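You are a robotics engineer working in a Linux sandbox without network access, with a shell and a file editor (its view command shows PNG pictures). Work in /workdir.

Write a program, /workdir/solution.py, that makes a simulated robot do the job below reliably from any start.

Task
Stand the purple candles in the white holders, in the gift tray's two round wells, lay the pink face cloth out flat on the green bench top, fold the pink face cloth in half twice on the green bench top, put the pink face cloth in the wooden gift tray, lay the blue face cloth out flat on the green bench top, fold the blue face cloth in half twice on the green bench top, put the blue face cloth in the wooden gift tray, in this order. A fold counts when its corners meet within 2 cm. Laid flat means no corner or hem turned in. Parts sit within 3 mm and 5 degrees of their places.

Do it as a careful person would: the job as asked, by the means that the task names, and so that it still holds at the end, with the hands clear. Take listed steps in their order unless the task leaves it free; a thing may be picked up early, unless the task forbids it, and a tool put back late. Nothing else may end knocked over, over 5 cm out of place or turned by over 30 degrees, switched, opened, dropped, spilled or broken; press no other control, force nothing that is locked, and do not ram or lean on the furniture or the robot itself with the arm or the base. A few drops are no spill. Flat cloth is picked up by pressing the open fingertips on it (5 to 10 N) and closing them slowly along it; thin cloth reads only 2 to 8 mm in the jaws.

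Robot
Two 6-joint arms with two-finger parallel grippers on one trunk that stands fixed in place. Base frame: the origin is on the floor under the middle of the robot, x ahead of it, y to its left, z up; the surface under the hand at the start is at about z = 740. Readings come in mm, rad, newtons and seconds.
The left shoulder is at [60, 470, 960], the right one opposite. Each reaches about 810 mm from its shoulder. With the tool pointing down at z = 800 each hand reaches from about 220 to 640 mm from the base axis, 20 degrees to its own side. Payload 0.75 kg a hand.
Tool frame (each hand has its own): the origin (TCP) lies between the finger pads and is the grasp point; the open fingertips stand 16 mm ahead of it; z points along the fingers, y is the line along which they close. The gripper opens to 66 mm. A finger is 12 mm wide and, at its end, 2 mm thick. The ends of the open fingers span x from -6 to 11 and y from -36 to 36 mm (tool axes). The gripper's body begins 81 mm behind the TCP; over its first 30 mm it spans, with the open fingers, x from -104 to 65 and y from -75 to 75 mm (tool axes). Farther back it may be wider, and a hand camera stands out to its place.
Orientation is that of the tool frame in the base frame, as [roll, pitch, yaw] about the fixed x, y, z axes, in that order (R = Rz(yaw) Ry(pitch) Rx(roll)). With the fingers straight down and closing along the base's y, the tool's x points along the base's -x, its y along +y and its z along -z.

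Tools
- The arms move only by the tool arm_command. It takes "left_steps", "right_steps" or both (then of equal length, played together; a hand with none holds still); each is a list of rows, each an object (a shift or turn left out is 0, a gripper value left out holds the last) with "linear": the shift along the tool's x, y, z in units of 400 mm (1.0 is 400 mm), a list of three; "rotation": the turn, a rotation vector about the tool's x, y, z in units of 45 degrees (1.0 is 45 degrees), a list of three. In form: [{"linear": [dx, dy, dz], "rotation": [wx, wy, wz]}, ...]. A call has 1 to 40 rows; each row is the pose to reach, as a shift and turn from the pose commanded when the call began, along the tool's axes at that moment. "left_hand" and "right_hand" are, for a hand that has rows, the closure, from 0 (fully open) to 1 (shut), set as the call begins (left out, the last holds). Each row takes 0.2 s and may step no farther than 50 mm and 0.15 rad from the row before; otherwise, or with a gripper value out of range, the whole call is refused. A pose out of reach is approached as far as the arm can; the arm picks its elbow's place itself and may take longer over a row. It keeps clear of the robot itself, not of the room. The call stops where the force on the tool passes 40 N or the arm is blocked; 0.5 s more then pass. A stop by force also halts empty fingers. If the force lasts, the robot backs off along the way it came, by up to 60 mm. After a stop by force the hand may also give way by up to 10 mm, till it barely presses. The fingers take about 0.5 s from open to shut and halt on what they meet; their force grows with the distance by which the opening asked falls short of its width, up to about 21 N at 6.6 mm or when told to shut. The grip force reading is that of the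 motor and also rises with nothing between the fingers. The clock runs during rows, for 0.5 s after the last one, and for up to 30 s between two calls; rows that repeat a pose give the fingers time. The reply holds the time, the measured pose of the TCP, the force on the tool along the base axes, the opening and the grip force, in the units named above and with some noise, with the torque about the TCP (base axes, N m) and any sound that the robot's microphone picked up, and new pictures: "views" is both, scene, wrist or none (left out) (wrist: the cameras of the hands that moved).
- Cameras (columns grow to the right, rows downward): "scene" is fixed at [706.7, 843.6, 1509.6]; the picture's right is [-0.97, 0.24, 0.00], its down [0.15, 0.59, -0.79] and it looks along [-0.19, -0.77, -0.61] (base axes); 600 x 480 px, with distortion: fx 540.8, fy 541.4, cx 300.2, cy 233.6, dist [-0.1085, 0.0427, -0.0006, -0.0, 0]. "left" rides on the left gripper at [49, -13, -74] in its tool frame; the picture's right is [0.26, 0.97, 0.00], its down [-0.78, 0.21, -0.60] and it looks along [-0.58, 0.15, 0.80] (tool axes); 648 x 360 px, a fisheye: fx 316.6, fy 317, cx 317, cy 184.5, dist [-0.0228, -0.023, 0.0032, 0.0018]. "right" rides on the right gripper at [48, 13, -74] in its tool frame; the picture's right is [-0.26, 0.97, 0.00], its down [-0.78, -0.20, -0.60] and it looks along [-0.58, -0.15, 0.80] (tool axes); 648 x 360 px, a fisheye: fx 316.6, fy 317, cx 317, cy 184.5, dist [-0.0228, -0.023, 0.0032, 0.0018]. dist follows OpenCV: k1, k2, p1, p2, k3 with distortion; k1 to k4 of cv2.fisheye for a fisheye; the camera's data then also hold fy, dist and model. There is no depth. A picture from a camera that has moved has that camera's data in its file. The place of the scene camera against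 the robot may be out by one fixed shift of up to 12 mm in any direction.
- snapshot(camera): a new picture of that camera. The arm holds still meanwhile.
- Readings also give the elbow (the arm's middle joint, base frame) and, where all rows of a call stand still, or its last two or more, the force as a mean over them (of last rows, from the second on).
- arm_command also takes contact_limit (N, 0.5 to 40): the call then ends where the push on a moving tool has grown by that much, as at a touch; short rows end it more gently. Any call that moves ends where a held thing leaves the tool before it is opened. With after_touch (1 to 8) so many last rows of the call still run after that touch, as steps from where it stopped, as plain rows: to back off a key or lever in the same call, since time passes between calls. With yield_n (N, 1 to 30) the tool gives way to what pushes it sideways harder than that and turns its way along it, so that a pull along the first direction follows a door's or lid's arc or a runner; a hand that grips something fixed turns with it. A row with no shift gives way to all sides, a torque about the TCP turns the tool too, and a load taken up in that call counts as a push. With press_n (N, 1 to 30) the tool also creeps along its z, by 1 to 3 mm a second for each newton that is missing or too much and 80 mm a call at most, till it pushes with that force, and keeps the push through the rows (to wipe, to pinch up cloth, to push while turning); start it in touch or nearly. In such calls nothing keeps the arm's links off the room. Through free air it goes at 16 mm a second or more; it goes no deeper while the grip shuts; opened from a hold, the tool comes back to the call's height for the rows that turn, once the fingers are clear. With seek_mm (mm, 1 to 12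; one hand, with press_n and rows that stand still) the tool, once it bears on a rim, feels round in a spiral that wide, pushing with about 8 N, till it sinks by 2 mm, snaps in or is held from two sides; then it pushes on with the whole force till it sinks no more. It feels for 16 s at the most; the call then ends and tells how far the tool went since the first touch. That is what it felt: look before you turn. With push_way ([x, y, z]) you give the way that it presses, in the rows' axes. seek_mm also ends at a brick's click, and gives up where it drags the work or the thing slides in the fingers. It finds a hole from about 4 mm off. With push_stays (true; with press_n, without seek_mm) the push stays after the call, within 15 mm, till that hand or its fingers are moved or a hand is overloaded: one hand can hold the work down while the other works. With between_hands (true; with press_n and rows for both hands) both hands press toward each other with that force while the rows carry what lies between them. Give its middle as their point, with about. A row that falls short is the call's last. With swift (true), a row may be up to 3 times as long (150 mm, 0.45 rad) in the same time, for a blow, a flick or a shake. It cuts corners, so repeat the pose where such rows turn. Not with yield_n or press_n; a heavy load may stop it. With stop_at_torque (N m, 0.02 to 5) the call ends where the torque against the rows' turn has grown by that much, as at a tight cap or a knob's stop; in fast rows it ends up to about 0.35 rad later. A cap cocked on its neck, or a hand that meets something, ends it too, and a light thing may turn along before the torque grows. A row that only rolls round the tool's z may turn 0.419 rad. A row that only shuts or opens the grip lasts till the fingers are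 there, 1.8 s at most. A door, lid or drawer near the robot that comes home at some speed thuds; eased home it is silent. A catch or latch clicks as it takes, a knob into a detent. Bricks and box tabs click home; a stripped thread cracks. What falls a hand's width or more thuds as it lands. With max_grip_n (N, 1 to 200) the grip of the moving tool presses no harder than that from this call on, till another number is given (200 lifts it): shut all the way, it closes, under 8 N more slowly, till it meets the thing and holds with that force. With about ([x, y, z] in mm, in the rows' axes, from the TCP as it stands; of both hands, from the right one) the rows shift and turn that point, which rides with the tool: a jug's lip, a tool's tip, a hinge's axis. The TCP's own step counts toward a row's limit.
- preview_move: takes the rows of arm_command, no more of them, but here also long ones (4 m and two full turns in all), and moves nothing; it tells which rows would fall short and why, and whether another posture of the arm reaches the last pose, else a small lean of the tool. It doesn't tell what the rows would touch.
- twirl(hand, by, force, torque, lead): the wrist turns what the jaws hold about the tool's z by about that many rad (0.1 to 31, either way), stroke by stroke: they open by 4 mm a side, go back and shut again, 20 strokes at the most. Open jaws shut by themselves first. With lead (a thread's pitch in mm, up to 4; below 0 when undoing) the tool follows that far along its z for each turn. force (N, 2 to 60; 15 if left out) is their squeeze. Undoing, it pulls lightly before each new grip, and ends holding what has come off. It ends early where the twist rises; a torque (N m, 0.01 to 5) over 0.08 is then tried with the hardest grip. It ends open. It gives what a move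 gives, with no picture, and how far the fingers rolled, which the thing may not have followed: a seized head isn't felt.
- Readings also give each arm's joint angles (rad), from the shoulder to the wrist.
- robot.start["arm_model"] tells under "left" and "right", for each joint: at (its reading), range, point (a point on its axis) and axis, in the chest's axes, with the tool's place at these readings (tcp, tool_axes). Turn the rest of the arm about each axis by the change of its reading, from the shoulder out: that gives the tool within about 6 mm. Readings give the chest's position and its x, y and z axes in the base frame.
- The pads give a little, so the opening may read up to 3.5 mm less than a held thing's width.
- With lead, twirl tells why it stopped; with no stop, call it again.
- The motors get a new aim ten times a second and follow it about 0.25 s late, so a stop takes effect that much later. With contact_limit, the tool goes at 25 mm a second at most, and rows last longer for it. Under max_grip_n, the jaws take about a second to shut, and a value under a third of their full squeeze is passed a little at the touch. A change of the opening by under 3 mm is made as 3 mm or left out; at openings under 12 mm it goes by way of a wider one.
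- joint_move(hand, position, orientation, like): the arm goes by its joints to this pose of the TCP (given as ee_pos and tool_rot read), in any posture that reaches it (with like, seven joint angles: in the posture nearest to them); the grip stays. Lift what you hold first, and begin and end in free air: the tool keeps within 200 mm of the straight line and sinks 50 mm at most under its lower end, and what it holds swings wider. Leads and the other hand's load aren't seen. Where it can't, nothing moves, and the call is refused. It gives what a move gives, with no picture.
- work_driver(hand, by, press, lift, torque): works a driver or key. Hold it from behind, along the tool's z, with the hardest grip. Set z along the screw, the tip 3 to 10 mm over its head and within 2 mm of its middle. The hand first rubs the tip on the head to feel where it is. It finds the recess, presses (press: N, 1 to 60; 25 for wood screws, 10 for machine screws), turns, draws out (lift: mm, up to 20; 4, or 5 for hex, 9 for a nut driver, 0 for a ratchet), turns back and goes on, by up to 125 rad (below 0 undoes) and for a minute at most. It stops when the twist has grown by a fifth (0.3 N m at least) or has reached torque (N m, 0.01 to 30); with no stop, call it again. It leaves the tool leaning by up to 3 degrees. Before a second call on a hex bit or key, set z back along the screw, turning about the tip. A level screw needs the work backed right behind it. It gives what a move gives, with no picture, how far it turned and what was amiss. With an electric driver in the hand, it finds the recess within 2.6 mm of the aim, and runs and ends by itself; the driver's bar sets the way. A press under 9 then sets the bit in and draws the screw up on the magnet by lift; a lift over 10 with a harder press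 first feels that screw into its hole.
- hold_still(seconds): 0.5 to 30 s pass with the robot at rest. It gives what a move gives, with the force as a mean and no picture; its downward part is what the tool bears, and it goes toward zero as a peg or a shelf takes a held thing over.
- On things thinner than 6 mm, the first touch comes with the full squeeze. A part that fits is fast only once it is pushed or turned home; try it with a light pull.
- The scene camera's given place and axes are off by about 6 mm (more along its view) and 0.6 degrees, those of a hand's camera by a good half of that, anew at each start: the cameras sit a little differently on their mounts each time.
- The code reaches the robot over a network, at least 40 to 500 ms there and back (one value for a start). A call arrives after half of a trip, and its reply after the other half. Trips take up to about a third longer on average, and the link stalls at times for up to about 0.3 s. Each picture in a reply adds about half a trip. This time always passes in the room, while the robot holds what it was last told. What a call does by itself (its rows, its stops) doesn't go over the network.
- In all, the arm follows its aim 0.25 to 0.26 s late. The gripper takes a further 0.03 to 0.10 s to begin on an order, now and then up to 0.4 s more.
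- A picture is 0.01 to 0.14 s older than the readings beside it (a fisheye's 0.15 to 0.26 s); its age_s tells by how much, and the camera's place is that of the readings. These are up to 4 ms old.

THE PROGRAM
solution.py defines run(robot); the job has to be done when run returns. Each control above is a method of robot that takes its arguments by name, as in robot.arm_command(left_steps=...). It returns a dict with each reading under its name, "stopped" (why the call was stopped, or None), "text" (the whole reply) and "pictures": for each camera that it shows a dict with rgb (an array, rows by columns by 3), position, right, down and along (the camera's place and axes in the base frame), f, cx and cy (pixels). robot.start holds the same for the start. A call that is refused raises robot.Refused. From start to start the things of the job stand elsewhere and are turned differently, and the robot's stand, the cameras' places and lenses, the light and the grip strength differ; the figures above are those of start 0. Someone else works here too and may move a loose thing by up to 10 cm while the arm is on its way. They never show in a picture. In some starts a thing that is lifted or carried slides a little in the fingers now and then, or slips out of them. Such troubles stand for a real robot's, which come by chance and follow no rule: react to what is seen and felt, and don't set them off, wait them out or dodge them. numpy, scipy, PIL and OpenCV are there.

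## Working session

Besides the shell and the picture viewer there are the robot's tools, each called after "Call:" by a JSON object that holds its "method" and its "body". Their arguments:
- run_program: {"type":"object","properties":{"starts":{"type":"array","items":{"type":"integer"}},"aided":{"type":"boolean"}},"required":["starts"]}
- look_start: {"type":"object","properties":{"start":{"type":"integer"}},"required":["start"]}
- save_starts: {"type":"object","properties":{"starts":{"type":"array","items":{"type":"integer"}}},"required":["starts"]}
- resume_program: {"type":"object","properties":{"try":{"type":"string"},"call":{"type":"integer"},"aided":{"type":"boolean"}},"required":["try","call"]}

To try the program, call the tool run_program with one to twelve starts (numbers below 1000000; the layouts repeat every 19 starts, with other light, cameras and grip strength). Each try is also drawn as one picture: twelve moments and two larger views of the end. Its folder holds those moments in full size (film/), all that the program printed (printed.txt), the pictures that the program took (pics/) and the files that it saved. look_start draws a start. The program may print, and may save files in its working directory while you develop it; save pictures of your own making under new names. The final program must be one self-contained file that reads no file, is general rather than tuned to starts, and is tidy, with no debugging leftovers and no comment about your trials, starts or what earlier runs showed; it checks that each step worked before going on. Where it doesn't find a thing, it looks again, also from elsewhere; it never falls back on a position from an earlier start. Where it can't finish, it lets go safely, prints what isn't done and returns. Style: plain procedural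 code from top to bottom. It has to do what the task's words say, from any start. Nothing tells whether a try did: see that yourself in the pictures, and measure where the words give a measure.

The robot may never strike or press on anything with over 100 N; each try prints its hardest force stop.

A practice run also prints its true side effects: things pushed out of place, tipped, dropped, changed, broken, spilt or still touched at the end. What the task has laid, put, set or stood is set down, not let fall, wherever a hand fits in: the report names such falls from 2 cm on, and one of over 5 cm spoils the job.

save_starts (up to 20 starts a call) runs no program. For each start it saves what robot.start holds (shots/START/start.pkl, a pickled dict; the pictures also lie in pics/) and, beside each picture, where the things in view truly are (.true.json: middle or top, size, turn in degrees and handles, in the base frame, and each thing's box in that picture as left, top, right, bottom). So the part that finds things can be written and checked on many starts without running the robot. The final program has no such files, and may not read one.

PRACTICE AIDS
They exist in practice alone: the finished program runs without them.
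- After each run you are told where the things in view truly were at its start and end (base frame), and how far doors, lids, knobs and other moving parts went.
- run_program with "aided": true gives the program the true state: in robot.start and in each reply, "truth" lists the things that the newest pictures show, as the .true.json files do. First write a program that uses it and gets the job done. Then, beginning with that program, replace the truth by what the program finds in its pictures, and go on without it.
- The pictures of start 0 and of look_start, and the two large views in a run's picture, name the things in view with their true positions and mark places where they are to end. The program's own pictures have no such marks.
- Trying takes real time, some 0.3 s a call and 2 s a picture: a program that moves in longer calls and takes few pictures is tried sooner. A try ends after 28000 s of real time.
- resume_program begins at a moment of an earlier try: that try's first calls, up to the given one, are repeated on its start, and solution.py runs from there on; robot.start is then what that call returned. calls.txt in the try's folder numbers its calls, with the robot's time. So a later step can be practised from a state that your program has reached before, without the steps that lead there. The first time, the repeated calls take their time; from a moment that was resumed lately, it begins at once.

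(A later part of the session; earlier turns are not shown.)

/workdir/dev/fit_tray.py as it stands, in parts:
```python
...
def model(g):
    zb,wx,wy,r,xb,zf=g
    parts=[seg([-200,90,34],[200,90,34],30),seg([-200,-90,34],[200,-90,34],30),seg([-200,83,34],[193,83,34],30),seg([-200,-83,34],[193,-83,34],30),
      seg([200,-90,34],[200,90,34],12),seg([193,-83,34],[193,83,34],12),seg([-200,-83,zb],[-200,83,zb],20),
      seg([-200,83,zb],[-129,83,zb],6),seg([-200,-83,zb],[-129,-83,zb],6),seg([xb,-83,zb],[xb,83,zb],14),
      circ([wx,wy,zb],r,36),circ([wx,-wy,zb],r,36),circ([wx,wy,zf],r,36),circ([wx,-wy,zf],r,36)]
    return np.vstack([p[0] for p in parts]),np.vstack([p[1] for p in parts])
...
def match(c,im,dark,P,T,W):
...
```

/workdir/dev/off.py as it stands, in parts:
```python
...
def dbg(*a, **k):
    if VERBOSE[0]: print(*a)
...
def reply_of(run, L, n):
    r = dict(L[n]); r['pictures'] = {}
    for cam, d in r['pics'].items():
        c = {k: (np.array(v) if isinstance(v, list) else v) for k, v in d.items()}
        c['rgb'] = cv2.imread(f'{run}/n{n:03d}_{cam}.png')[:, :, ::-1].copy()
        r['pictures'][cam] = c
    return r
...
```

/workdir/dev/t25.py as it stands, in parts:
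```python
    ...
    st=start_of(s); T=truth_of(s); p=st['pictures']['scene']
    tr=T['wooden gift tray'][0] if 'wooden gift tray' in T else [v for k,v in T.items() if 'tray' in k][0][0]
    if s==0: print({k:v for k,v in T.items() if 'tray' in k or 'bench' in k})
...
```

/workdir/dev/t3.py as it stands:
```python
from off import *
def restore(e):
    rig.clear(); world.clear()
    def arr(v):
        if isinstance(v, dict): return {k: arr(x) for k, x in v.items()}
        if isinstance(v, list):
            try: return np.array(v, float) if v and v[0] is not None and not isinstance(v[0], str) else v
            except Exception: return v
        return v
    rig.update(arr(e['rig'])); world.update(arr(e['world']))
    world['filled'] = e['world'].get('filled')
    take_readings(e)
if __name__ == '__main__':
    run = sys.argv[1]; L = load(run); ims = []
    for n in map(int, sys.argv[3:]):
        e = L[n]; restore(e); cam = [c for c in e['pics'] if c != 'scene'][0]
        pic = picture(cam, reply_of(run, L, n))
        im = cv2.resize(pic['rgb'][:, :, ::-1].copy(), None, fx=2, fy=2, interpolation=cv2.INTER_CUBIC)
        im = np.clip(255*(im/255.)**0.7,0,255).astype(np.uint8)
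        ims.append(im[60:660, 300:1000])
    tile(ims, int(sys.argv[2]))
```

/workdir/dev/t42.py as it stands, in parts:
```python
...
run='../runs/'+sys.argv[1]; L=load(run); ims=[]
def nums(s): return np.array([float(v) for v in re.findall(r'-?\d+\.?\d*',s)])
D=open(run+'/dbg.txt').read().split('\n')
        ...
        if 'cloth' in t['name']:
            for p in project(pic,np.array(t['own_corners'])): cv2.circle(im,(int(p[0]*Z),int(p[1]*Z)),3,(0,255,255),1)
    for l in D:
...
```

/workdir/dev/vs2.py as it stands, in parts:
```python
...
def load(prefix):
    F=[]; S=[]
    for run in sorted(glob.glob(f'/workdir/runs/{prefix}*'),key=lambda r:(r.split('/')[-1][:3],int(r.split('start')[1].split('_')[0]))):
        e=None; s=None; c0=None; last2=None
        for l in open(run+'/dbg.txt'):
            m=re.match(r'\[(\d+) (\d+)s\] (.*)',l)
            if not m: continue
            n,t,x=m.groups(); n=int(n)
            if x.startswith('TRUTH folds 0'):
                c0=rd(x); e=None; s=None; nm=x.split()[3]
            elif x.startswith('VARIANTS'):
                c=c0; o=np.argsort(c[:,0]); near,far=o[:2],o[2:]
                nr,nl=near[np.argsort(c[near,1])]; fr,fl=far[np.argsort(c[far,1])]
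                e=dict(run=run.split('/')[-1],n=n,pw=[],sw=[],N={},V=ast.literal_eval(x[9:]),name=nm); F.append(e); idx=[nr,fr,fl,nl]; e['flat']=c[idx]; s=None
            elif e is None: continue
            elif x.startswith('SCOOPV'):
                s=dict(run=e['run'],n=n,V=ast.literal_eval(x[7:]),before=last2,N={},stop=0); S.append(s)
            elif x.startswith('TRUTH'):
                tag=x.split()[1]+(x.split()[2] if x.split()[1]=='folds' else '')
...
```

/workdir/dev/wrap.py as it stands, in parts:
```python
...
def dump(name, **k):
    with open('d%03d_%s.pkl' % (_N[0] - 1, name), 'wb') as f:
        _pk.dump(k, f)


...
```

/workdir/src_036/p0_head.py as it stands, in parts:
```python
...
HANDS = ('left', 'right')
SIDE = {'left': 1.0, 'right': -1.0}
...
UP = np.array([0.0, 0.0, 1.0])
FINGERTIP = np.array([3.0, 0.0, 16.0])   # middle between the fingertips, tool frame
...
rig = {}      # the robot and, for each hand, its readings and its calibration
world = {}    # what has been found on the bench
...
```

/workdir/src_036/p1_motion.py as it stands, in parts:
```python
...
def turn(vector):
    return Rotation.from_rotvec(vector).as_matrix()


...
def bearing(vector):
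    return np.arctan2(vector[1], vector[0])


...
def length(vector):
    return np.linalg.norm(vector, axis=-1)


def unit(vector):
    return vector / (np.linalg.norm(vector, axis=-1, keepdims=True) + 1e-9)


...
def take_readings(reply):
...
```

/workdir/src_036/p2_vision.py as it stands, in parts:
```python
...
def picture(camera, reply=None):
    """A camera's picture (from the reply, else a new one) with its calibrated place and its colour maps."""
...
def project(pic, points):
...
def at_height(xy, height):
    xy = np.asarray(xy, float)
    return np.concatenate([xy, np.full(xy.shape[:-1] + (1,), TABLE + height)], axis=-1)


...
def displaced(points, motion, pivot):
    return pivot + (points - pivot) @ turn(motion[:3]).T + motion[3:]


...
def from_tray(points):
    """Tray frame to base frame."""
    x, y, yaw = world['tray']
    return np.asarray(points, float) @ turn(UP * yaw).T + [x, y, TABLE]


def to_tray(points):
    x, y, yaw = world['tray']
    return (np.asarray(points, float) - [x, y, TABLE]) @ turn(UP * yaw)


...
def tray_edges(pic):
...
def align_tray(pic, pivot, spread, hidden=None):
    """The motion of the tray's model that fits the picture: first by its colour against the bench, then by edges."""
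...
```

View /workdir/view/a.png

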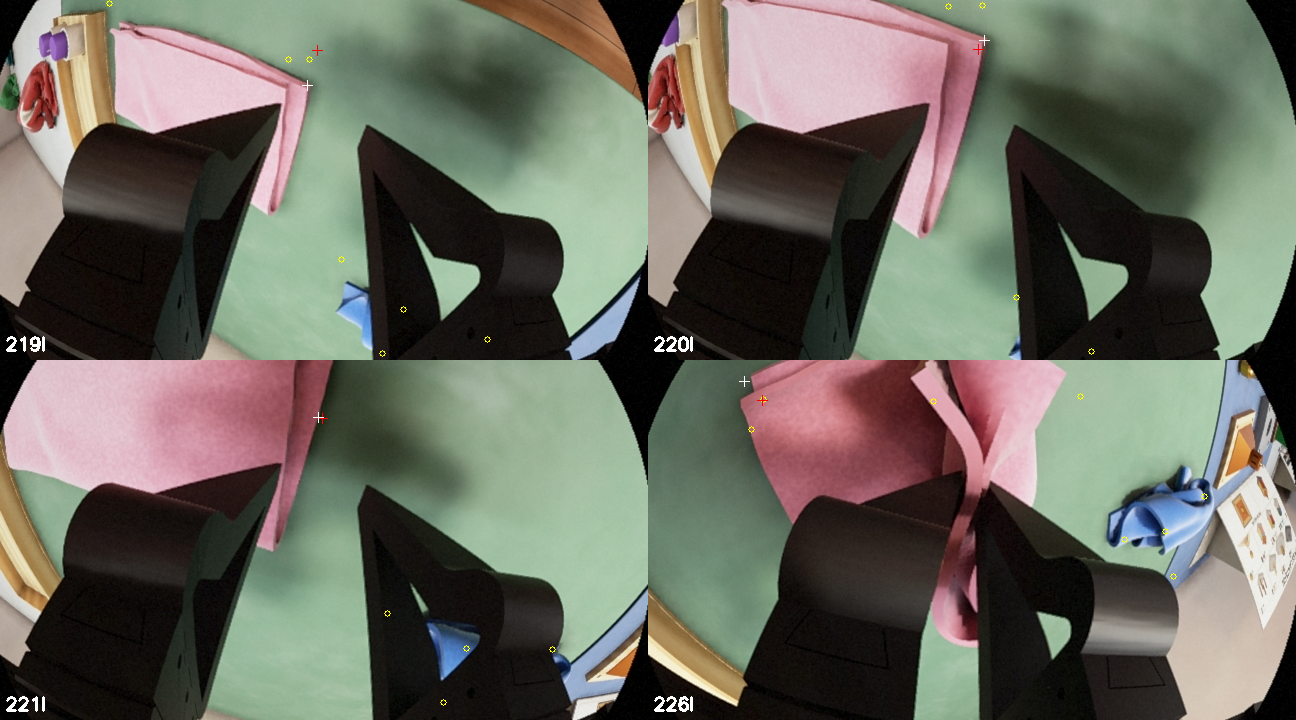

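```bash
cd /workdir/dev; python3 - <<'E'
from t3 import *
L=load('../runs/037_start28'); e=L[219]
print(e.keys()); print(e['pics']); print(e['truth'][:3]); print(e['rig']['left']['model']); print(e['left_joint angles'], e['left_ee_pos'], e['left_tool_rot'])
E
grep -h "look_at_tray" ../runs/03[67]*/dbg.txt | cut -c1-120 | awk '{$1="";$2="";print}' | sort -k2,2 -s
```

```text
dict_keys(['stopped', 'clock', 'left_ee_pos', 'left_tool_rot', 'left_wrist_force', 'left_torque', 'left_width', 'left_grip_force', 'left_joint angles', 'left_elbow', 'right_ee_pos', 'right_tool_rot', 'right_wrist_force', 'right_torque', 'right_width', 'right_grip_force', 'right_joint angles', 'right_elbow', "left joints allow a turn about the tool's z of", 'chest position', 'chest axes', 'truth', 'call', 'real', 'kw', 'last', 'pics', 'rig', 'world'])
{'left': {'position': [261.4, 305.5, 922.6], 'right': [-0.1128, 0.8439, -0.5244], 'down': [0.7543, 0.4163, 0.5077], 'along': [0.6468, -0.3382, -0.6835], 'f': 316.6, 'cx': 317.0, 'cy': 184.5, 'fy': 317.0, 'dist': [-0.0228, -0.023, 0.0032, 0.0018], 'model': 'fisheye', 'age_s': 0.173}}
[{'name': 'white votive holder', 'centre': [328.0, -148.0, 769.0], 'size': [49.0, 49.0, 48.0], 'yaw': 155.0, 'tilt': 0, 'foot_top_z': [745.0, 793.0]}, {'name': 'purple votive candle', 'centre': [330.0, -231.0, 785.0], 'size': [39.0, 39.0, 69.0], 'yaw': -84.0, 'tilt': 0, 'foot_top_z': [751.0, 820.0]}, {'name': 'white votive holder', 'centre': [330.0, -231.0, 769.0], 'size': [49.0, 49.0, 48.0], 'yaw': 16.0, 'tilt': 0, 'foot_top_z': [745.0, 793.0]}]
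{'at': [0.31224, 0.25115, 0.00017, 1.48807, -0.00035, 1.41773, 0.31015], 'range': [[-3.05433, 3.05433], [-1.81514, 1.22173], [0.0, 0.0], [0.03491, 3.10669], [-3.05433, 3.05433], [-1.8326, 2.19911], [-3.05433, 3.05433]], 'point': [[60.0, 470.0, -48.0], [60.0, 470.0, 0.0], [60.0, 470.0, 0.0], [185.9, 429.4, 275.8], [373.5, 368.8, 242.2], [467.3, 338.5, 225.4], [465.8, 339.1, 120.7]], 'axis': [[0.0, 0.0, -1.0], [0.3071, 0.9517, 0.0], [0.0, 0.0, 0.0], [0.3071, 0.9517, 0.0], [-0.9382, 0.3028, 0.1678], [0.3072, 0.9516, 0.0004], [0.0146, -0.0051, 0.9999]], 'slides': [False, False, False, False, False, False, False], 'tcp': [464.5, 339.6, 25.7], 'tool_axes': [[-0.9999, 0.0014, 0.0139], [0.0014, 1.0, 0.0051], [-0.0138, 0.0051, -0.9999]]}
[0.368, 0.023, 0.0, 2.416, 0.911, 0.621, -0.496] [317.0, 272.2, 859.7] [-2.604, 0.136, 3.052]
  look_at_tray left 107 [-1.2 1.3 2.7] [-0.7 -9.4 0.7] [-7.9 -0.5 8.9]
  look_at_tray left 127 [ 0.2 -0.2 2.4] [14. 26.3 -3.1] [ 3.8 0.1 -0.3]
  look_at_tray left 135 [ 2.7 -1.6 -0.8] [ 7.1 -2.4 -6.9] [-3.6 4.8 4.2]
  look_at_tray left 103 [-1.2 0.7 1.8] [13.4 8.4 -1.3] [-7.1 -0.4 7.5]
  look_at_tray left 131 [-3.1 2.2 2.7] [ 1.6 16.9 -0.2] [2.4 0.7 7.2]
  look_at_tray left 161 [ 3.1 1. -2.6] [10.7 3. -6.2] [1.7 1.2 1.3]
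  look_at_tray left 150 [ 0.4 -1.8 -2.6] [-1.7 5.4 -3.6] [-0.3 3.9 2.3]
  look_at_tray left 141 [ 3.9 -6.2 -6.6] [ 4.6 6.1 -7.7] [ 0.8 4.1 -0.3]
  look_at_tray left 120 [-1. 0.5 1.6] [-2.9 -9.4 -0.7] [ 0.5 -2.8 -3.6]
  look_at_tray left 125 [ 3.5 -2.1 -0.4] [-1.7 6.5 -6.4] [-4.5 1.1 4.8]
  look_at_tray left 141 [1.3 0.4 0.5] [ 4.9 6.9 -5.4] [-3.8 -3.6 0.3]
  look_at_tray left 127 [-0.9 -0.4 0.8] [-4. 9. 0.4] [-3.5 -0.5 2.3]
  look_at_tray left 122 [ 2. -1.7 -2.2] [10.8 6.6 -5. ] [-3.9 -3.8 1.3]
  look_at_tray left 141 [ 0.6 -0.1 0.3] [ 8.4 6.2 -5.1] [ 5.7 -3.1 -2.1]
  look_at_tray left 153 [-1.9 -0.6 0. ] [ 5.5 -17.1 -2. ] [ 4.8 -5.2 -7.2]
  look_at_tray left 106 [-1.1 0.7 1.8] [ 6. -4.9 -0.7] [ 3.1 0.4 -0.7]
  look_at_tray left 106 [ 0.2 -1.5 -0.5] [13. -2.1 -2. ] [-0.9 0.8 -1.4]
  look_at_tray left 153 [ 1.1 -4.3 -5.1] [ 3.2 -9.8 -3.8] [-2.6 1. -1. ]
  look_at_tray left 107 [-4.2 -0.9 1.3] [-3.5 -8.6 3.8] [-2.3 2.2 3.3]
  look_at_tray left 128 [-2.9 1.7 -3.7] [ 6.1 -2.9 3.5] [-1.2 -0.9 -6.7]
  look_at_tray left 110 [-2.8 2.3 3. ] [-6. -2.3 0.2] [-3.1 -1.2 3. ]
  look_at_tray left 143 [ 3.5 0.9 -2.5] [14.3 18.9 -5.7] [2.4 2.9 1.3]
  look_at_tray left 140 [ 4.4 -6.7 -6.3] [ 5.7 -0.8 -6.4] [-5.7 -1. 3.3]
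  look_at_tray left 143 [-1.4 0.7 1.4] [ -3.6 -16.2 -0.3] [ 3.6 -7.5 -3.6]
  look_at_tray right 179 [-1.1 0.1 -2.6] [ 2.7 -8.4 0.7] [-2.4 -2.7 6. ]
  look_at_tray right 152 [-2.5 1.3 6.5] [15.5 20.9 -2.6] [-1.2 2.3 -2.1]
  look_at_tray right 187 [ 4.4 3.6 -6.1] [ 0.8 -2.4 0.7] [-2.2 1.2 3.3]
  look_at_tray right 159 [-0.8 0.4 -3.7] [16. 9.1 -0.7] [-3.3 -2.7 -1.7]
  look_at_tray right 162 [1.3 0.6 2.9] [ 0.7 17.3 1.3] [-1.4 -3.8 4.2]
  look_at_tray right 176 [ 4.4 2.1 -5.1] [-1.4 -4. 1.9] [-7. -1.3 5.4]
  look_at_tray right 176 [ 0.3 0.5 -1.6] [-1.5 6.6 1. ] [-5.1 -3.2 7.2]
  look_at_tray right 159 [-0.4 -2.9 -0.8] [ 3.9 14.8 0.5] [-2.1 3.5 2.7]
  look_at_tray right 171 [-1. 0.1 -4.1] [-1.3 -8. 0.5] [-2.9 4.6 3.6]
  look_at_tray right 178 [ 4.5 3.6 -5.6] [-6. 7.2 2.1] [-3.5 -3.4 4.9]
  look_at_tray right 172 [ 2.5 2.2 -1.6] [-2.2 6.2 2. ] [-6.5 -2.2 4.2]
  look_at_tray right 172 [-1.5 -0.2 -0.4] [-3.3 11.8 -0.1] [-8.3 -2.6 5.4]
  look_at_tray right 171 [-2.6 0.7 0.4] [14. 1.2 -0.7] [-0.6 -1.4 -0.7]
  look_at_tray right 160 [-2.6 -1.8 3.6] [ 8.1 5.6 -0.5] [ 2.2 1.3 -4.3]
  look_at_tray right 179 [-0.3 -0.6 -0.5] [ 6.7 -11.6 1.5] [ 0.9 -1.8 1. ]
  look_at_tray right 171 [-0.5 0.5 -3.2] [ 7.3 -5.1 -0.2] [ 3.3 4.4 -4.7]
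  look_at_tray right 172 [-1. -0.1 -2.2] [14.6 -0.1 0.8] [1.7 0.9 1.7]
  look_at_tray right 182 [-3.3 -1.5 -0.9] [ 7.1 -4.6 -0.4] [-3.5 0.7 2. ]
  look_at_tray right 172 [1.4 0. 2.9] [1. 3.5 1.9] [-3.6 3.8 3. ]
  look_at_tray right 166 [ 1.8 2.4 -2.3] [ 3.9 -5.4 0.2] [ 1.5 -0.4 -1.7]
  look_at_tray right 175 [1.4 0.7 2.7] [-7.3 -0.6 1.5] [-2.9 -0.4 -0.7]
  look_at_tray right 164 [ 4.4 1.8 -5. ] [ 1. 12.7 3.7] [-2.5 0.5 3.3]
  look_at_tray right 157 [-0.3 -3.2 -0.5] [6.9 8.5 1.6] [-7.8 2.1 6.3]
  look_at_tray right 169 [-0.6 -0.2 -0.9] [ -2.4 -13.2 0.9] [ 2.8 0.5 -2.4]
```

```bash
cd /workdir/dev; cat > t43.py <<'E'
"""collect observations of known points by the wrist cameras"""
from t3 import *
import vs2, re
def nums(s): return np.array([float(v) for v in re.findall(r'-?\d+\.?\d*',s)])
OUT={}
for run in sorted(glob.glob('../runs/036*')+glob.glob('../runs/037*')):
    L=load(run); D=open(run+'/dbg.txt').read().split('\n'); obs=[]
    def add(n,hand,px,P,tag):
        e=L[n]; obs.append(dict(n=n,hand=hand,q=np.array(e[hand+'_joint angles']),at=np.array(e[hand+'_ee_pos']),R=Rotation.from_euler('xyz',e[hand+'_tool_rot']).as_matrix(),cam=e['pics'][hand],px=np.array(px),P=np.array(P),tag=tag,W=e[hand+'_width'],tilt=np.array(e['rig'][hand]['tilt']),shift=np.array(e['rig'][hand]['shift'])))
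    # tray views
    for n,e in enumerate(L[:7]):
        for hand in e['pics']:
            if hand=='scene' or n==0: continue
            restore(L[6] if hand=='right' else L[5]); take_readings(e)
            nxt=L[n+1] if 'rig' in L[n+1] else None
            T=[t for x in L[:8] for t in x.get('truth') or [] if t['name']=='wooden gift tray' and 'centre' in t]
            pic=picture(hand,reply_of(run,L,n))
            m,c=align_tray(pic,rig[hand]['pose'][:3],np.array([0.02,0.02,0.03,8,8,4.]))
            E=tray_edges(pic)[::4,0]; px=project(pic,displaced(E,m,rig[hand]['pose'][:3])); loc=to_tray(E)
            ok=(px>5).all(1)&(px<[640,355]).all(1)
            world['tray']=np.array([T[0]['centre'][0],T[0]['centre'][1],np.radians(T[0]['yaw']+90)])
            if c>80: add(n,hand,px[ok],from_tray(loc[ok]),'tray')
    stage=None; k=0
    for l in D:
        m=re.match(r'\[(\d+) (\d+)s\] (.*)',l)
        if not m: continue
        n,x=int(m.group(1)),m.group(3)
        if x.startswith('TRUTH folds'): stage=int(x.split()[2]); name=x.split()[3]; k=0; flat=False
        if x.startswith('VARIANTS'): flat=True
        if x.startswith('SCOOPV'): k=10
        if x.startswith('quiet sight left') or x.startswith('quiet sight right'):
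            hand=x.split()[2]; v=nums(x.split(hand)[1]); place=v[:2]+v[2:4]; k+=1
            if stage==0 and not flat or v[4]<0.9 or stage==3 or (stage,k) in ((1,3),(2,13)): continue
            T=[t for t in L[n].get('truth') or [] if t['name'].startswith(name)]
            if not T: continue
            c=np.array(T[0]['own_corners']); near=c[(length(c[:,:2]-place)<45)&(c[:,2]<(775 if stage==2 else 762))]
            if not len(near) or np.ptp(near[:,:2],axis=0).max()>25: continue
            out=np.sign(place-np.array(T[0]['centre'][:2])); P=(near[:,:2]*out).max(0)*out
            z=near[(near[:,:2]*out).argmax(0),2].mean()
            restore(L[n]); pic=picture(hand,reply_of(run,L,n))
            tag={0:'F1'+'ffnngg'[min(k,6)-1],1:'F2'+'fneg'[min(k,4)-1],2:'T'+{1:'c',11:'f',12:'n'}.get(k,'?')}[stage]
            add(n,hand,[project(pic,at_height(place,2.7))],[np.r_[P,z]],tag)
    last=[e for e in L if 'rig' in e][-1]
    OUT[run.split('/')[-1]]=dict(obs=obs,model={h:last['rig'][h]['model'] for h in HANDS},mount={h:np.array(last['rig'][h]['mount']) for h in HANDS})
    print(run,len(obs),flush=True)
pickle.dump(OUT,open('obs.pkl','wb'))
E
time python3 t43.py
```

```text
../runs/036_start100 25
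../runs/036_start114 33Traceback (most recent call last):
  File "/workdir/dev/t43.py", line 14, in <module>
    restore(L[6] if hand=='right' else L[5]); take_readings(e)
    ~~~~~~~^^^^^^^^^^^^^^^^^^^^^^^^^^^^^^^^^
  File "/workdir/dev/t3.py", line 10, in restore
    rig.update(arr(e['rig'])); world.update(arr(e['world']))
                   ~^^^^^^^
KeyError: 'rig'

real	0m3.979s
user	0m4.001s
sys	0m0.121s
```

```bash
cd /workdir/dev; python3 - <<'E'
s=open('t43.py').read()
s=s.replace("for n,e in enumerate(L[:7]):","ns=[n for n,e in enumerate(L) if 'scene' in e['pics'] and n>4][0]\n    for n,e in enumerate(L[:ns]):")
s=s.replace("restore(L[6] if hand=='right' else L[5]); take_readings(e)","restore(L[ns]); take_readings(e)")
s=s.replace("for x in L[:8]","for x in L[:ns+1]")
open('t43.py','w').write(s)
E
time python3 t43.py
cat > t44.py <<'E'
from t3 import *
from scipy.optimize import least_squares
np.set_printoptions(precision=1, suppress=True, linewidth=220)
O=pickle.load(open('obs.pkl','rb'))
def fk(model,q):
    pts=np.array(model['point']+[model['tcp']],float); ax=np.array(model['axis'],float); R=np.eye(3)
    for j,ch in enumerate(q-np.array(model['at'])):
        r=turn(ax[j]*ch); pts[j:]=pts[j]+(pts[j:]-pts[j])@r.T; ax[j:]=ax[j:]@r.T; R=r@R
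    return pts,ax,R
def prep(o,model):
    pts,ax,R=fk(model,o['q']); o['J']=np.vstack([np.cross(ax,pts[-1]-pts[:-1]).T,ax.T])
    # gravity torque shapes: masses at elbow, wrist, hand
    cm=[(1.0,pts[3],3),(0.6,pts[5],5),(0.7,(pts[5]+pts[7])/2,7)]
    o['g']=np.array([sum(m*np.cross(c-pts[j],[0,0,-1.])@ax[j] for m,c,k in cm if j<k) for j in range(7)])/500
    c=o['cam']; o['A']=np.array([c['right'],c['down'],c['along']]); o['C']=np.array(c['position'])
    wr=pts[5]-pts[1]; o['plane']=turn(UP*bearing(wr))
def resid(o,shift,rot,mount,mrot):
    Rr=turn(rot); Rt=Rr@o['R']
    pic=dict(o['cam']); pic['position']=o['at']+shift+Rr@(o['C']-o['at'])+Rt@mount; pic['axes']=o['A']@(turn(Rt@mrot)@Rr).T
    d=length(o['P']-pic['position'])[:,None]/316
    r=(project(pic,o['P'])-o['px'])*d
    return r
def fit(obs,mount,kind,use,sag=np.zeros(7)):
    sd={'joint':np.r_[[0.04]*7,1.5,1.5,1.5,[0.006]*3,3,3,3],'plane':np.r_[[0.06]*3,8,8,5,1,1.5,1.5,1.5,[0.006]*3,1e-3,1e-3,1e-3]}[kind]
    def res(p,o):
        if kind=='joint': m=o['J']@(p[:7]+sag*o['g']); return resid(o,m[:3]+p[13:16],m[3:],mount+p[7:10],p[10:13])
        return resid(o,p[3:6],o['plane']@p[:3],mount+p[7:10],p[10:13])
    def f(p): return np.r_[np.concatenate([res(p,o).ravel()/(2*np.sqrt(len(o['P'])/8+0.9)) for o in obs if use(o)]),p/sd]
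    p=least_squares(f,np.zeros(16),x_scale=sd,loss='soft_l1').x
    return p,[res(p,o) for o in obs]
if __name__=='__main__':
    for hand in HANDS:
      for kind in ('plane','joint'):
       for un,use in (('tray',lambda o:o['tag']=='tray'),('all',lambda o:True)):
        R={}
        for run,d in O.items():
            obs=[o for o in d['obs'] if o['hand']==hand]
            for o in obs: prep(o,d['model'][hand])
            if len(obs)<8: continue
            p,r=fit(obs,d['mount'][hand],kind,use)
            for o,x in zip(obs,r): R.setdefault(o['tag'],[]).append(np.sqrt((x**2).sum(1).mean()))
            if kind=='joint' and un=='all': print(run,hand,len(obs),np.degrees(p[:7]),p[7:10],np.degrees(p[10:13]),p[13:])
        print(hand,kind,un,' '.join('%s:%.1f/%.1f'%(k,np.median(v),np.sqrt(np.mean(np.square(v)))) for k,v in sorted(R.items())))
E
time python3 t44.py
```

```text
../runs/036_start100 25
../runs/036_start114 33
../runs/036_start134 26
../runs/036_start138 24
../runs/036_start143 29
../runs/036_start144 25
../runs/036_start146 34
../runs/036_start164 34
../runs/036_start176 29
../runs/036_start20 24
../runs/036_start35 27
../runs/036_start36 16
../runs/037_start21 38
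../runs/037_start22 32
../runs/037_start23 35
../runs/037_start24 25
../runs/037_start25 20
../runs/037_start26 28
../runs/037_start27 33
../runs/037_start28 20
../runs/037_start29 33
../runs/037_start30 3
../runs/037_start31 32
../runs/037_start33 36
left plane tray F1f:3.3/4.3 F1g:2.0/3.3 F1n:2.5/4.2 F2f:6.9/9.3 F2g:3.5/4.4 F2n:6.3/9.9 tray:0.3/0.3
left plane all F1f:1.6/2.4 F1g:1.8/2.2 F1n:1.3/2.1 F2f:2.2/3.5 F2g:5.0/6.5 F2n:2.2/3.8 tray:0.9/1.2
left joint tray F1f:3.5/4.5 F1g:2.4/2.7 F1n:3.5/4.8 F2f:3.7/4.1 F2g:2.9/3.9 F2n:3.7/4.9 tray:0.3/0.4
036_start100 left 11 [ 0.3  0.4 -0.  -0.5 -0.8  0.5 -1.8] [-0.2  0.3 -0.2] [-0.1 -0.1  0. ] [-0.6  1.1 -0.1]
036_start114 left 11 [-0.2  0.4 -0.  -0.7  1.1 -0.1 -2. ] [ 0.3 -0.9 -0.3] [0.1 0.1 0.1] [-1.1  3.6  1.7]
036_start134 left 10 [-0.6 -0.5  0.   0.5  2.7 -1.6  0.1] [-0.  -0.6 -0.3] [ 0. -0.  0.] [-1.8  3.   1.2]
036_start138 left 9 [ 0.   0.1  0.  -0.1 -0.4  0.2 -1.7] [ 0.8  0.4 -0.2] [-0.1  0.1  0. ] [-0.9  0.   0.2]
036_start143 left 10 [ 0.6  0.6 -0.  -0.5 -2.6  1.  -1.6] [-0.5 -0.4  0. ] [-0.   0.   0.1] [0.4 0.3 0.3]
036_start144 left 8 [ 0.2  0.8 -0.  -1.6 -0.8 -2.3  3.1] [ 1.4 -2.1 -1.3] [ 0.3  0.  -0. ] [-11.9   0.    0.1]
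036_start146 left 12 [-0.2  0.2  0.  -0.8  0.4  0.6  2.5] [ 1.1 -0.2 -0.3] [ 0.2  0.2 -0. ] [-1.1  0.9  0.1]
036_start164 left 12 [-1.9 -1.  -0.   0.7  5.4 -0.3  4.7] [ 0.1 -0.8 -0.6] [ 0.1 -0.  -0. ] [-0.8  2.8  0.4]
036_start176 left 13 [ 0.4 -0.3  0.   0.6 -0.5 -0.  -1.2] [ 0.4  0.2 -0.9] [-0.   0.1  0. ] [ 3.4 -1.1 -0.1]
036_start20 left 13 [-0.7 -0.4  0.   0.3  2.6 -1.8  0.2] [ 0.1 -0.3 -0.3] [ 0.7 -0.1  0. ] [-4.8  3.8  0.2]
036_start35 left 12 [ 0.1 -0.6 -0.   0.4  0.7 -1.4 -1.1] [ 1.9 -0.  -0.2] [0.1 0.1 0. ] [-1.3  1.   0.2]
037_start21 left 12 [ 0.1 -0.4 -0.   0.4  0.3 -1.5  3.1] [ 1.3  0.7 -0.5] [ 0.4  0.2 -0.1] [-3.5 -0.1 -0.2]
037_start22 left 11 [-0.2 -0.  -0.  -0.3  0.6 -0.3 -0.8] [-0.2 -1.9 -0.4] [ 0.2 -0.   0.1] [-0.9  2.6  1.4]
037_start23 left 12 [ 0.4 -0.   0.  -0.2 -1.2  1.6  1. ] [-0.2  0.3 -0.3] [ 0.   0.1 -0. ] [ 2.  -0.9  0.3]
037_start24 left 10 [-0.1  0.4 -0.  -0.5 -0.   0.7 -2.1] [-0.6 -0.1 -0.5] [-0.1  0.   0. ] [0.5 0.7 1.1]
037_start25 left 10 [-0.4 -0.4  0.   0.5  1.4  0.1 -0.3] [-0.2  0.9 -0.1] [-0.  0. -0.] [-0.2  0.2  0.1]
037_start26 left 11 [-1.  -0.1 -0.  -0.5  2.9  1.7  3.3] [-0.2  0.1 -0.4] [-0.  0. -0.] [0.8 1.2 0.8]
037_start27 left 12 [-0.   0.2  0.  -0.4 -1.2  3.4 -0.7] [ 0.4 -0.7 -1. ] [0.  0.4 0. ] [ 9.8 -1.7 -0. ]
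037_start28 left 11 [ 0.8 -0.1 -0.   0.3 -4.7  1.   5.8] [ 1.1 -0.1 -0.5] [-0.7  0.2 -0.1] [ 2.5 -7.9 -0. ]
037_start29 left 12 [ 1.   0.4 -0.  -0.6 -3.   0.9 -1.3] [ 1.4  0.1 -0.8] [-0.   0.2  0. ] [ 1.7 -1.2  0. ]
037_start31 left 11 [-1.9 -0.8 -0.   0.7  5.7 -0.7  4.6] [ 1.1 -0.2 -0.1] [ 0.2 -0.  -0. ] [-2.7  2.5  0.2]
037_start33 left 10 [ 0.6  0.2  0.  -0.3 -1.5  0.6 -0.1] [ 0.6  0.8 -0.3] [-0.1  0.2 -0. ] [-0.2 -0.4  0.4]
left joint all F1f:1.2/1.7 F1g:1.0/1.3 F1n:1.4/1.6 F2f:1.6/1.9 F2g:1.3/1.8 F2n:1.5/2.2 tray:0.4/0.5
right plane tray F1f:2.8/3.9 F1g:2.3/3.2 F1n:3.5/4.4 Tc:2.6/3.8 Tf:6.4/7.4 Tn:6.1/8.1 tray:0.8/1.3
right plane all F1f:1.0/1.6 F1g:1.5/1.7 F1n:1.3/1.9 Tc:2.7/3.4 Tf:4.0/5.4 Tn:4.4/6.2 tray:1.5/1.9
right joint tray F1f:3.0/3.3 F1g:2.4/2.7 F1n:3.2/3.6 Tc:2.7/3.9 Tf:4.7/5.8 Tn:5.1/6.9 tray:0.3/0.4
036_start100 right 14 [ 0.1 -0.4 -0.  -0.1  0.3 -0.2 -3.1] [ 1.3 -0.1  1.6] [-0.1  0.3 -0. ] [-1.6 -1.2 -0.7]
036_start114 right 22 [-0.5  0.2  0.  -0.1  1.9 -2.5  4.3] [ 1.4 -1.  -0.6] [ 0.1 -0.2  0.1] [-7.3  0.1  0.6]
036_start134 right 16 [ 2.2  0.8  0.   0.1 -5.8 -0.7 -1.3] [-0.4 -0.1 -1.3] [ 0.1 -0.6 -0. ] [-0.3  2.1  1.2]
036_start138 right 15 [ 0.3  0.3  0.   0.   0.3 -0.8 -3.7] [ 1.3 -0.5 -1.3] [-0.2 -0.1 -0. ] [-0.7 -2.9  0.6]
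036_start143 right 19 [ 0.4  0.2 -0.  -0.4 -1.3  0.5  3.9] [ 0.3 -0.5  0. ] [ 0.  -0.   0.1] [-0.5  0.5 -0.2]
036_start144 right 17 [ 1.5  0.1 -0.  -0.1 -4.9  0.5 -1.2] [ 0.6 -0.6  0.4] [0.2 0.1 0. ] [ 1.3  1.7 -0.9]
036_start146 right 22 [ 0.5  0.2  0.  -0.5 -0.9  0.  -0.4] [ 2.1 -0.2  0.6] [-0.2  0.4  0. ] [-1.6 -1.5 -0.3]
036_start164 right 22 [-0.5  0.3  0.  -0.1  1.7  2.4 -1.8] [-0.5 -1.3 -0.9] [-0.1 -0.   0. ] [ 6.4 -0.2  0.3]
036_start176 right 16 [-0.5  0.1 -0.   0.9  0.7 -1.3 -4.8] [-0.2  0.5 -2.1] [-0.1 -0.1 -0.1] [-1.   0.3  1.2]
036_start20 right 11 [ 1.7  1.5 -0.   0.6 -5.2 -0.9 -1.6] [-0.2 -1.2 -9.4] [ 0.2 -1.7  0. ] [ 1.2  6.8 -1. ]
036_start35 right 15 [ 1.   0.6 -0.  -0.1 -3.5 -0.2  1.4] [ 1.   0.3 -0.8] [ 0.  -0.1  0. ] [0.2 0.7 0.2]
036_start36 right 9 [-0.7  0.   0.   0.3  1.7 -0.9 -1.1] [ 1.1  0.9 -0.5] [-0.3 -0.1 -0. ] [-1.5 -1.7  0.8]
037_start21 right 26 [-0.2  0.  -0.  -0.5  1.2 -1.4 -0.5] [1.5 0.6 0.4] [-0.4 -0.1 -0. ] [-6.4 -2.6  0.3]
037_start22 right 21 [-0.9 -0.2  0.  -0.1  3.3  0.6  1.2] [ 0.5 -0.9  0.4] [-0.1 -0.1  0.1] [ 1.5 -1.5  0.1]
037_start23 right 23 [ 0.2  0.2 -0.  -0.8  0.4  0.9 -0.4] [ 1.3 -0.1  1.6] [-0.4  0.2  0. ] [ 0.9 -5.2 -0.5]
037_start24 right 15 [ 0.2 -0.6  0.   0.6 -0.  -0.9 -3.1] [ 0.6 -0.8  0.3] [0.  0.2 0. ] [0.1 0.4 0.1]
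037_start25 right 10 [-0.5 -0.2 -0.   1.   0.7 -1.2 -2.5] [-0.4  0.7  0.3] [-0.1 -0.2 -0.1] [-2.3  2.   1.6]
037_start26 right 17 [-1.   0.5  0.   0.4  3.9 -0.9 -3.3] [ 0.5 -0.3 -2.2] [-0.3 -0.3 -0. ] [ 0.1 -4.4  2.4]
037_start27 right 21 [ 0.1  0.5 -0.  -0.3 -0.8  0.7  3.1] [ 0.5 -0.4 -0.4] [ 0.1 -0.1  0.1] [ 0.8 -2.   0.1]
037_start28 right 9 [ 0.9  0.5 -0.  -0.5 -3.5 -0.   0.3] [ 0.7  0.9 -0.5] [-0.1  0.  -0. ] [-1.4  1.3  0.1]
037_start29 right 21 [ 0.3  0.2  0.  -0.2 -1.5  0.3  3.8] [ 0.8  0.4 -0.1] [-0.1  0.1  0. ] [-0.7  0.  -0.2]
037_start31 right 21 [-0.4 -0.2  0.  -0.5  1.   3.  -1.1] [0.3 0.5 2.6] [-0.1  0.5 -0. ] [ 4.5 -0.9 -0.9]
037_start33 right 26 [-0.1 -0.4  0.   0.4  0.3 -0.2 -1.3] [0.4 1.2 0.9] [-0.2  0.1 -0.1] [ 0.2 -1.5  0. ]
right joint all F1f:0.9/1.3 F1g:1.2/1.4 F1n:1.0/1.3 Tc:1.7/2.8 Tf:2.6/3.6 Tn:2.9/4.7 tray:0.5/0.7
real	0m37.822s
user	0m37.417s
sys	0m0.499s

real	0m13.:00s
user	0m14.133s
sys	0m0.048s
```

```bash
cd /workdir/dev; cat > t45.py <<'E'
from t44 import *
import re
# pseudo-truth fits with a global sag term
def allfits(sag):
    tot=0; P={}
    for hand in HANDS:
        for run,d in O.items():
            obs=[o for o in d['obs'] if o['hand']==hand and o['tag'][0]!='T']
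            if len(obs)<6: continue
            p,r=fit(obs,d['mount'][hand],'joint',lambda o:True,sag); P[run,hand]=(p,r,obs)
            tot+=sum(np.log1p((x**2).sum(1).mean()/4) for x in r)
    return tot,P
for run,d in O.items():
    for o in d['obs']: prep(o,d['model'][o['hand']])
if __name__=='__main__':
  for sag in ([0,0,0,0,0,0,0],[0,.005,0,0,0,0,0],[0,-.005,0,0,0,0,0],[0,0,0,.01,0,0,0],[0,0,0,-.01,0,0,0],[0,0,0,0,.05,.05,0],[0,0,0,0,-.05,-.05,0]):
    t,P=allfits(np.array(sag)); print(sag,t,flush=True)
  t,P=allfits(np.zeros(7))
  X=np.array([np.r_[np.degrees(p[[0,1,3,4,5,6]]),p[13:16]] for (r,h),(p,_,_) in P.items()]); np.set_printoptions(precision=2); print(X.mean(0),X.std(0)); print(np.corrcoef(X.T))
  R={}
  for (run,h),(p,r,obs) in P.items():
    for o,x in zip(obs,r): R.setdefault((h,o['tag']),[]).append(x.mean(0))
  for k,v in sorted(R.items()): print(k,len(v),np.mean(v,0),np.std(v,0))
E
time python3 t45.py
```

```text
[0, 0, 0, 0, 0, 0, 0] 139.2818814605769
[0, 0.005, 0, 0, 0, 0, 0] 140.19499157975068
[0, -0.005, 0, 0, 0, 0, 0] 143.40400543528463
[0, 0, 0, 0.01, 0, 0, 0] 141.5524280850327
[0, 0, 0, -0.01, 0, 0, 0] 141.11156821930993
[0, 0, 0, 0, 0.05, 0.05, 0] 137.70040293531494
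[0, 0, 0, 0, -0.05, -0.05, 0] 146.2538233613738
[-0.02  0.01  0.02 -0.07 -0.07 -0.05 -0.6   0.19  0.32] [0.85 0.38 0.52 2.55 1.25 2.53 3.14 1.85 0.6 ]
[[ 1.    0.58 -0.36 -0.96  0.05 -0.15  0.07 -0.17 -0.25]
 [ 0.58  1.   -0.79 -0.63  0.31 -0.14  0.01 -0.12 -0.03]
 [-0.36 -0.79  1.    0.41 -0.34 -0.12  0.11 -0.13  0.16]
 [-0.96 -0.63  0.41  1.   -0.2   0.07 -0.16  0.29  0.36]
 [ 0.05  0.31 -0.34 -0.2   1.   -0.04  0.84 -0.18 -0.34]
 [-0.15 -0.14 -0.12  0.07 -0.04  1.   -0.25 -0.05 -0.18]
 [ 0.07  0.01  0.11 -0.16  0.84 -0.25  1.   -0.24 -0.2 ]
 [-0.17 -0.12 -0.13  0.29 -0.18 -0.05 -0.24  1.    0.1 ]
 [-0.25 -0.03  0.16  0.36 -0.34 -0.18 -0.2   0.1   1.  ]]
('left', 'F1f') 43 [0.47 0.31] [0.75 1.42]
('left', 'F1g') 38 [-0.26  0.19] [0.72 1.04]
('left', 'F1n') 45 [ 0.01 -0.41] [0.81 1.25]
('left', 'F2f') 41 [-0.29  0.18] [1.33 1.22]
('left', 'F2g') 17 [-0.81  0.27] [1.33 0.77]
('left', 'F2n') 43 [ 0.27 -0.44] [1.19 1.78]
('left', 'tray') 23 [-0.02 -0.05] [0.08 0.12]
('right', 'F1f') 47 [-0.01  0.03] [0.71 0.81]
('right', 'F1g') 39 [0.31 0.1 ] [0.73 0.97]
('right', 'F1n') 44 [-0.27 -0.19] [0.74 0.76]
('right', 'tray') 44 [ 0.02 -0.01] [0.19 0.17]
real	0m32.093s
user	0m32.098s
sys	0m0.074s
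```

```bash
cd /workdir/dev; cat > t46.py <<'E'
from t45 import *
np.set_printoptions(precision=1, suppress=True, linewidth=220)
if not os.path.exists('acts.pkl'):
    t,P=allfits(np.zeros(7)); A={}
    for (run,hand),(p,r,obs) in P.items():
        L=load('../runs/'+run); D=open('../runs/'+run+'/dbg.txt').read().split('\n'); acts=[]
        for o in O[run]['obs']:
            key={'F1n':'] pinched','F1g':'TRUTH down','F2n':'] scooped','F2g':'fold 2 at','Tn':'] scooped'}.get(o['tag'])
            if o['hand']!=hand or not key: continue
            ns=[int(l[1:].split()[0]) for l in D if key in l and o['n']<int(l[1:].split()[0])<o['n']+9]
            if not ns: continue
            e=L[ns[0]]; a=dict(o,q=np.array(e[hand+'_joint angles']),at=np.array(e[hand+'_ee_pos']),R=Rotation.from_euler('xyz',e[hand+'_tool_rot']).as_matrix()); prep(a,O[run]['model'][hand]); acts.append((o,a))
        A[run,hand]=(p,acts)
    pickle.dump(A,open('acts.pkl','wb'))
A=pickle.load(open('acts.pkl','rb'))
def rel(o,a,err,mount):
    s,r=err(o); Rr=turn(r); C=o['at']+s+Rr@(o['C']-o['at'])+Rr@o['R']@mount
    c=o['cam']; u=(o['px'][0]-[c['cx'],c['cy']])/c['f']; th=length(u); ray=Rr@(np.r_[unit(u)*np.sin(th*(1+.023*th**2)),np.cos(th*(1+.023*th**2))]@o['A'])
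    P=C+ray*(743-C[2])/ray[2]; s,r=err(a); tip=a['at']+s+turn(r)@a['R']@FINGERTIP
    return np.r_[P[:2]-tip[:2],tip[2]]
def jerr(d,sh): return lambda o:((o['J']@d)[:3]+sh,(o['J']@d)[3:])
def score(name,get):
    R={}
    for (run,hand),(p,acts) in A.items():
        m=O[run]['mount'][hand]
        for o,a in acts: R.setdefault((o['tag'],hand[0]),[]).append(rel(o,a,get(run,hand),m)-rel(o,a,jerr(p[:7],p[13:]),m+p[7:10]))
    print('%-22s'%name,' '.join('%s%s%s'%(k[0],k[1],np.sqrt(np.mean(np.square(v),0))) for k,v in sorted(R.items())))
def joint_fit(run,sd,ref,s,use=lambda o:True):
    d=O[run]; obs=[o for o in d['obs'] if o['tag']=='tray' and use(o)]
    Jr={h:np.vstack([np.cross(ax,pts[-1]-pts[:-1]).T]) for h in HANDS for pts,ax,_ in [fk(d['model'][h],np.array(ref)*[SIDE[h],1,1,1,1,1,1])]}
    sig=np.r_[sd,[0.004]*3,[1.]*3,sd,[0.004]*3,[1.]*3,10,10,0.015]
    def f(x):
        out=[x/sig]; t=x[-3:]
        for k,h in enumerate(HANDS):
            p=x[16*k:16*k+16]; out.append((Jr[h]@p[:7]+p[7:10])/s)
            for o in obs:
                if o['hand']==h:
                    m=o['J']@p[:7]; c=o['P'].mean(0); oo=dict(o,P=(o['P']-c)@turn(UP*t[2]).T+c+[t[0],t[1],0])
                    out.append(resid(oo,m[:3]+p[7:10],m[3:],d['mount'][h]+p[13:16],p[10:13]).ravel()/(1.0*np.sqrt(len(o['P'])/8)))
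        return np.concatenate(out)
    x=least_squares(f,np.zeros(35),x_scale=sig).x
    return {h:jerr(x[16*k:16*k+7],x[16*k+7:16*k+10]) for k,h in enumerate(HANDS)}
if __name__=='__main__':
    score('none',lambda run,hand:lambda o:(np.zeros(3),np.zeros(3)))
    score('current',lambda run,hand:lambda o,f=[x for x in O[run]['obs'] if x['hand']==hand and x['tag']!='tray'][0]:(f['shift'],o['plane']@f['tilt']))
    for name,sd,ref,s in (('loose',[.04]*7+[3,3,3],[0.3,0.25,0,1.9,0,1,0],100),('tight',[.016,.008,.001,.01,.05,.03,.05,5,3,1.5],[0.3,0.25,0,1.9,0,1,0],100),
        ('tight ref 2',[.016,.008,.001,.01,.05,.03,.05,5,3,1.5],[0.3,0.25,0,1.9,0,1,0],2),('tight ref 1',[.016,.008,.001,.01,.05,.03,.05,5,3,1.5],[0.3,0.25,0,1.9,0,1,0],1),
        ('tight refb 2',[.016,.008,.001,.01,.05,.03,.05,5,3,1.5],[0.3,-0.2,0,1.9,0,1.4,0],2),('tight refc 2',[.016,.008,.001,.01,.05,.03,.05,5,3,1.5],[0.3,0.25,0,1.45,0,1.45,0],2)):
        C={run:joint_fit(run,np.array(sd,float),ref,s) for run in O}; score(name,lambda run,hand:C[run][hand])
E
time python3 t46.py; python3 - <<'E'
import sys; sys.path.insert(0,'/workdir/dev')
import pickle, numpy as np
O=pickle.load(open('/workdir/dev/obs.pkl','rb'))
for o in O['037_start21']['obs'][:20]: print(o['tag'],o['hand'],o['q'].round(2))
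E
```

```text
none                   F1gl[4.7 6.6 2.5] F1gr[4. 6. 2.] F1nl[1.9 4.5 4.8] F1nr[1.7 4.3 4.3] F2gl[3.5 4.9 2.7] F2nl[5.5 5.5 2.3] Tnr[4.5 6.7 3.8]
current                F1gl[1.4 2.2 2. ] F1gr[1.5 1.1 1.9] F1nl[1.1 3.  3.2] F1nr[1.  2.6 3.5] F2gl[2.1 1.9 5.2] F2nl[4.6 6.6 1.6] Tnr[4.3 4.7 3.1]
loose                  F1gl[2.  1.4 1.9] F1gr[0.6 0.8 0.7] F1nl[0.9 2.1 2.8] F1nr[0.7 0.9 1.1] F2gl[1.  1.2 2.5] F2nl[1.5 2.9 1.6] Tnr[0.9 0.8 1. ]
tight                  F1gl[1.6 1.3 1.3] F1gr[0.6 0.8 0.6] F1nl[0.9 1.7 1.9] F1nr[0.7 0.9 0.9] F2gl[0.9 1.1 1.5] F2nl[1.4 2.4 1. ] Tnr[0.8 0.8 1. ]
tight ref 2            F1gl[1.4 1.2 1. ] F1gr[0.6 0.8 0.6] F1nl[0.9 1.5 1.4] F1nr[0.7 1.  1. ] F2gl[1.  1.  1.2] F2nl[1.3 1.8 0.9] Tnr[0.7 0.8 1. ]
tight ref 1            F1gl[1.5 1.2 1.5] F1gr[0.6 0.8 0.9] F1nl[0.8 1.4 1.7] F1nr[0.7 1.1 1.3] F2gl[1.1 1.  1.9] F2nl[1.3 1.7 1.4] Tnr[0.8 0.9 1.3]
tight refb 2           F1gl[1.5 1.3 1.1] F1gr[0.6 0.8 0.7] F1nl[0.9 1.6 1.5] F1nr[0.7 1.  1. ] F2gl[0.9 1.  1. ] F2nl[1.3 1.8 0.8] Tnr[0.7 0.8 1.1]
tight refc 2           F1gl[1.4 1.2 1.1] F1gr[0.6 0.8 0.7] F1nl[0.9 1.5 1.4] F1nr[0.7 1.  1.1] F2gl[1.  1.  1.3] F2nl[1.3 1.7 1. ] Tnr[0.8 0.9 1.1]
tray left [ 1.    0.35  0.    1.56  0.01  0.8  -0.01]
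tray right [0.87 0.11 0.   1.94 0.03 1.09 0.86]
tray right [ 0.79  0.37  0.    1.88 -0.02  0.94  0.8 ]
F1f left [ 0.42  0.92  0.    0.8   0.22  1.47 -1.31]
F1f right [ 0.55  0.89  0.    0.86  0.26  1.35 -0.94]
F1n left [ 0.5   0.98  0.    0.89  0.22  1.29 -1.27]
F1n right [ 0.62  1.05  0.    0.74  0.26  1.26 -0.9 ]
F1g left [ 0.66  0.44  0.    1.86  0.3   0.76 -1.61]
F1g right [ 0.9   0.61  0.    1.53  0.19  0.8  -1.03]
F2f left [ 0.52  0.02  0.    2.41  0.68  0.52 -0.16]
F2n left [ 0.59  0.3   0.    2.28  0.92  0.37 -0.37]
F2g left [ 1.05  0.76  0.    1.3  -0.31  1.42  0.66]
Tc right [ 1.16  0.91  0.    0.79 -0.01  1.51  0.74]
Tf right [0.94 0.52 0.   1.6  0.51 0.82 0.74]
Tf right [0.88 0.42 0.   1.77 0.49 0.78 0.44]
Tn right [0.92 0.65 0.   1.57 0.49 0.72 0.48]
Tc right [ 1.1   0.76  0.    1.09 -0.01  1.36  0.49]
Tf right [0.91 0.43 0.   1.74 0.44 0.74 0.59]
Tn right [0.95 0.68 0.   1.54 0.46 0.69 0.61]
Tf right [0.94 0.38 0.   1.83 0.41 0.64 0.58]
real	0m16.792s
user	0m16.787s
sys	0m0.129s
```

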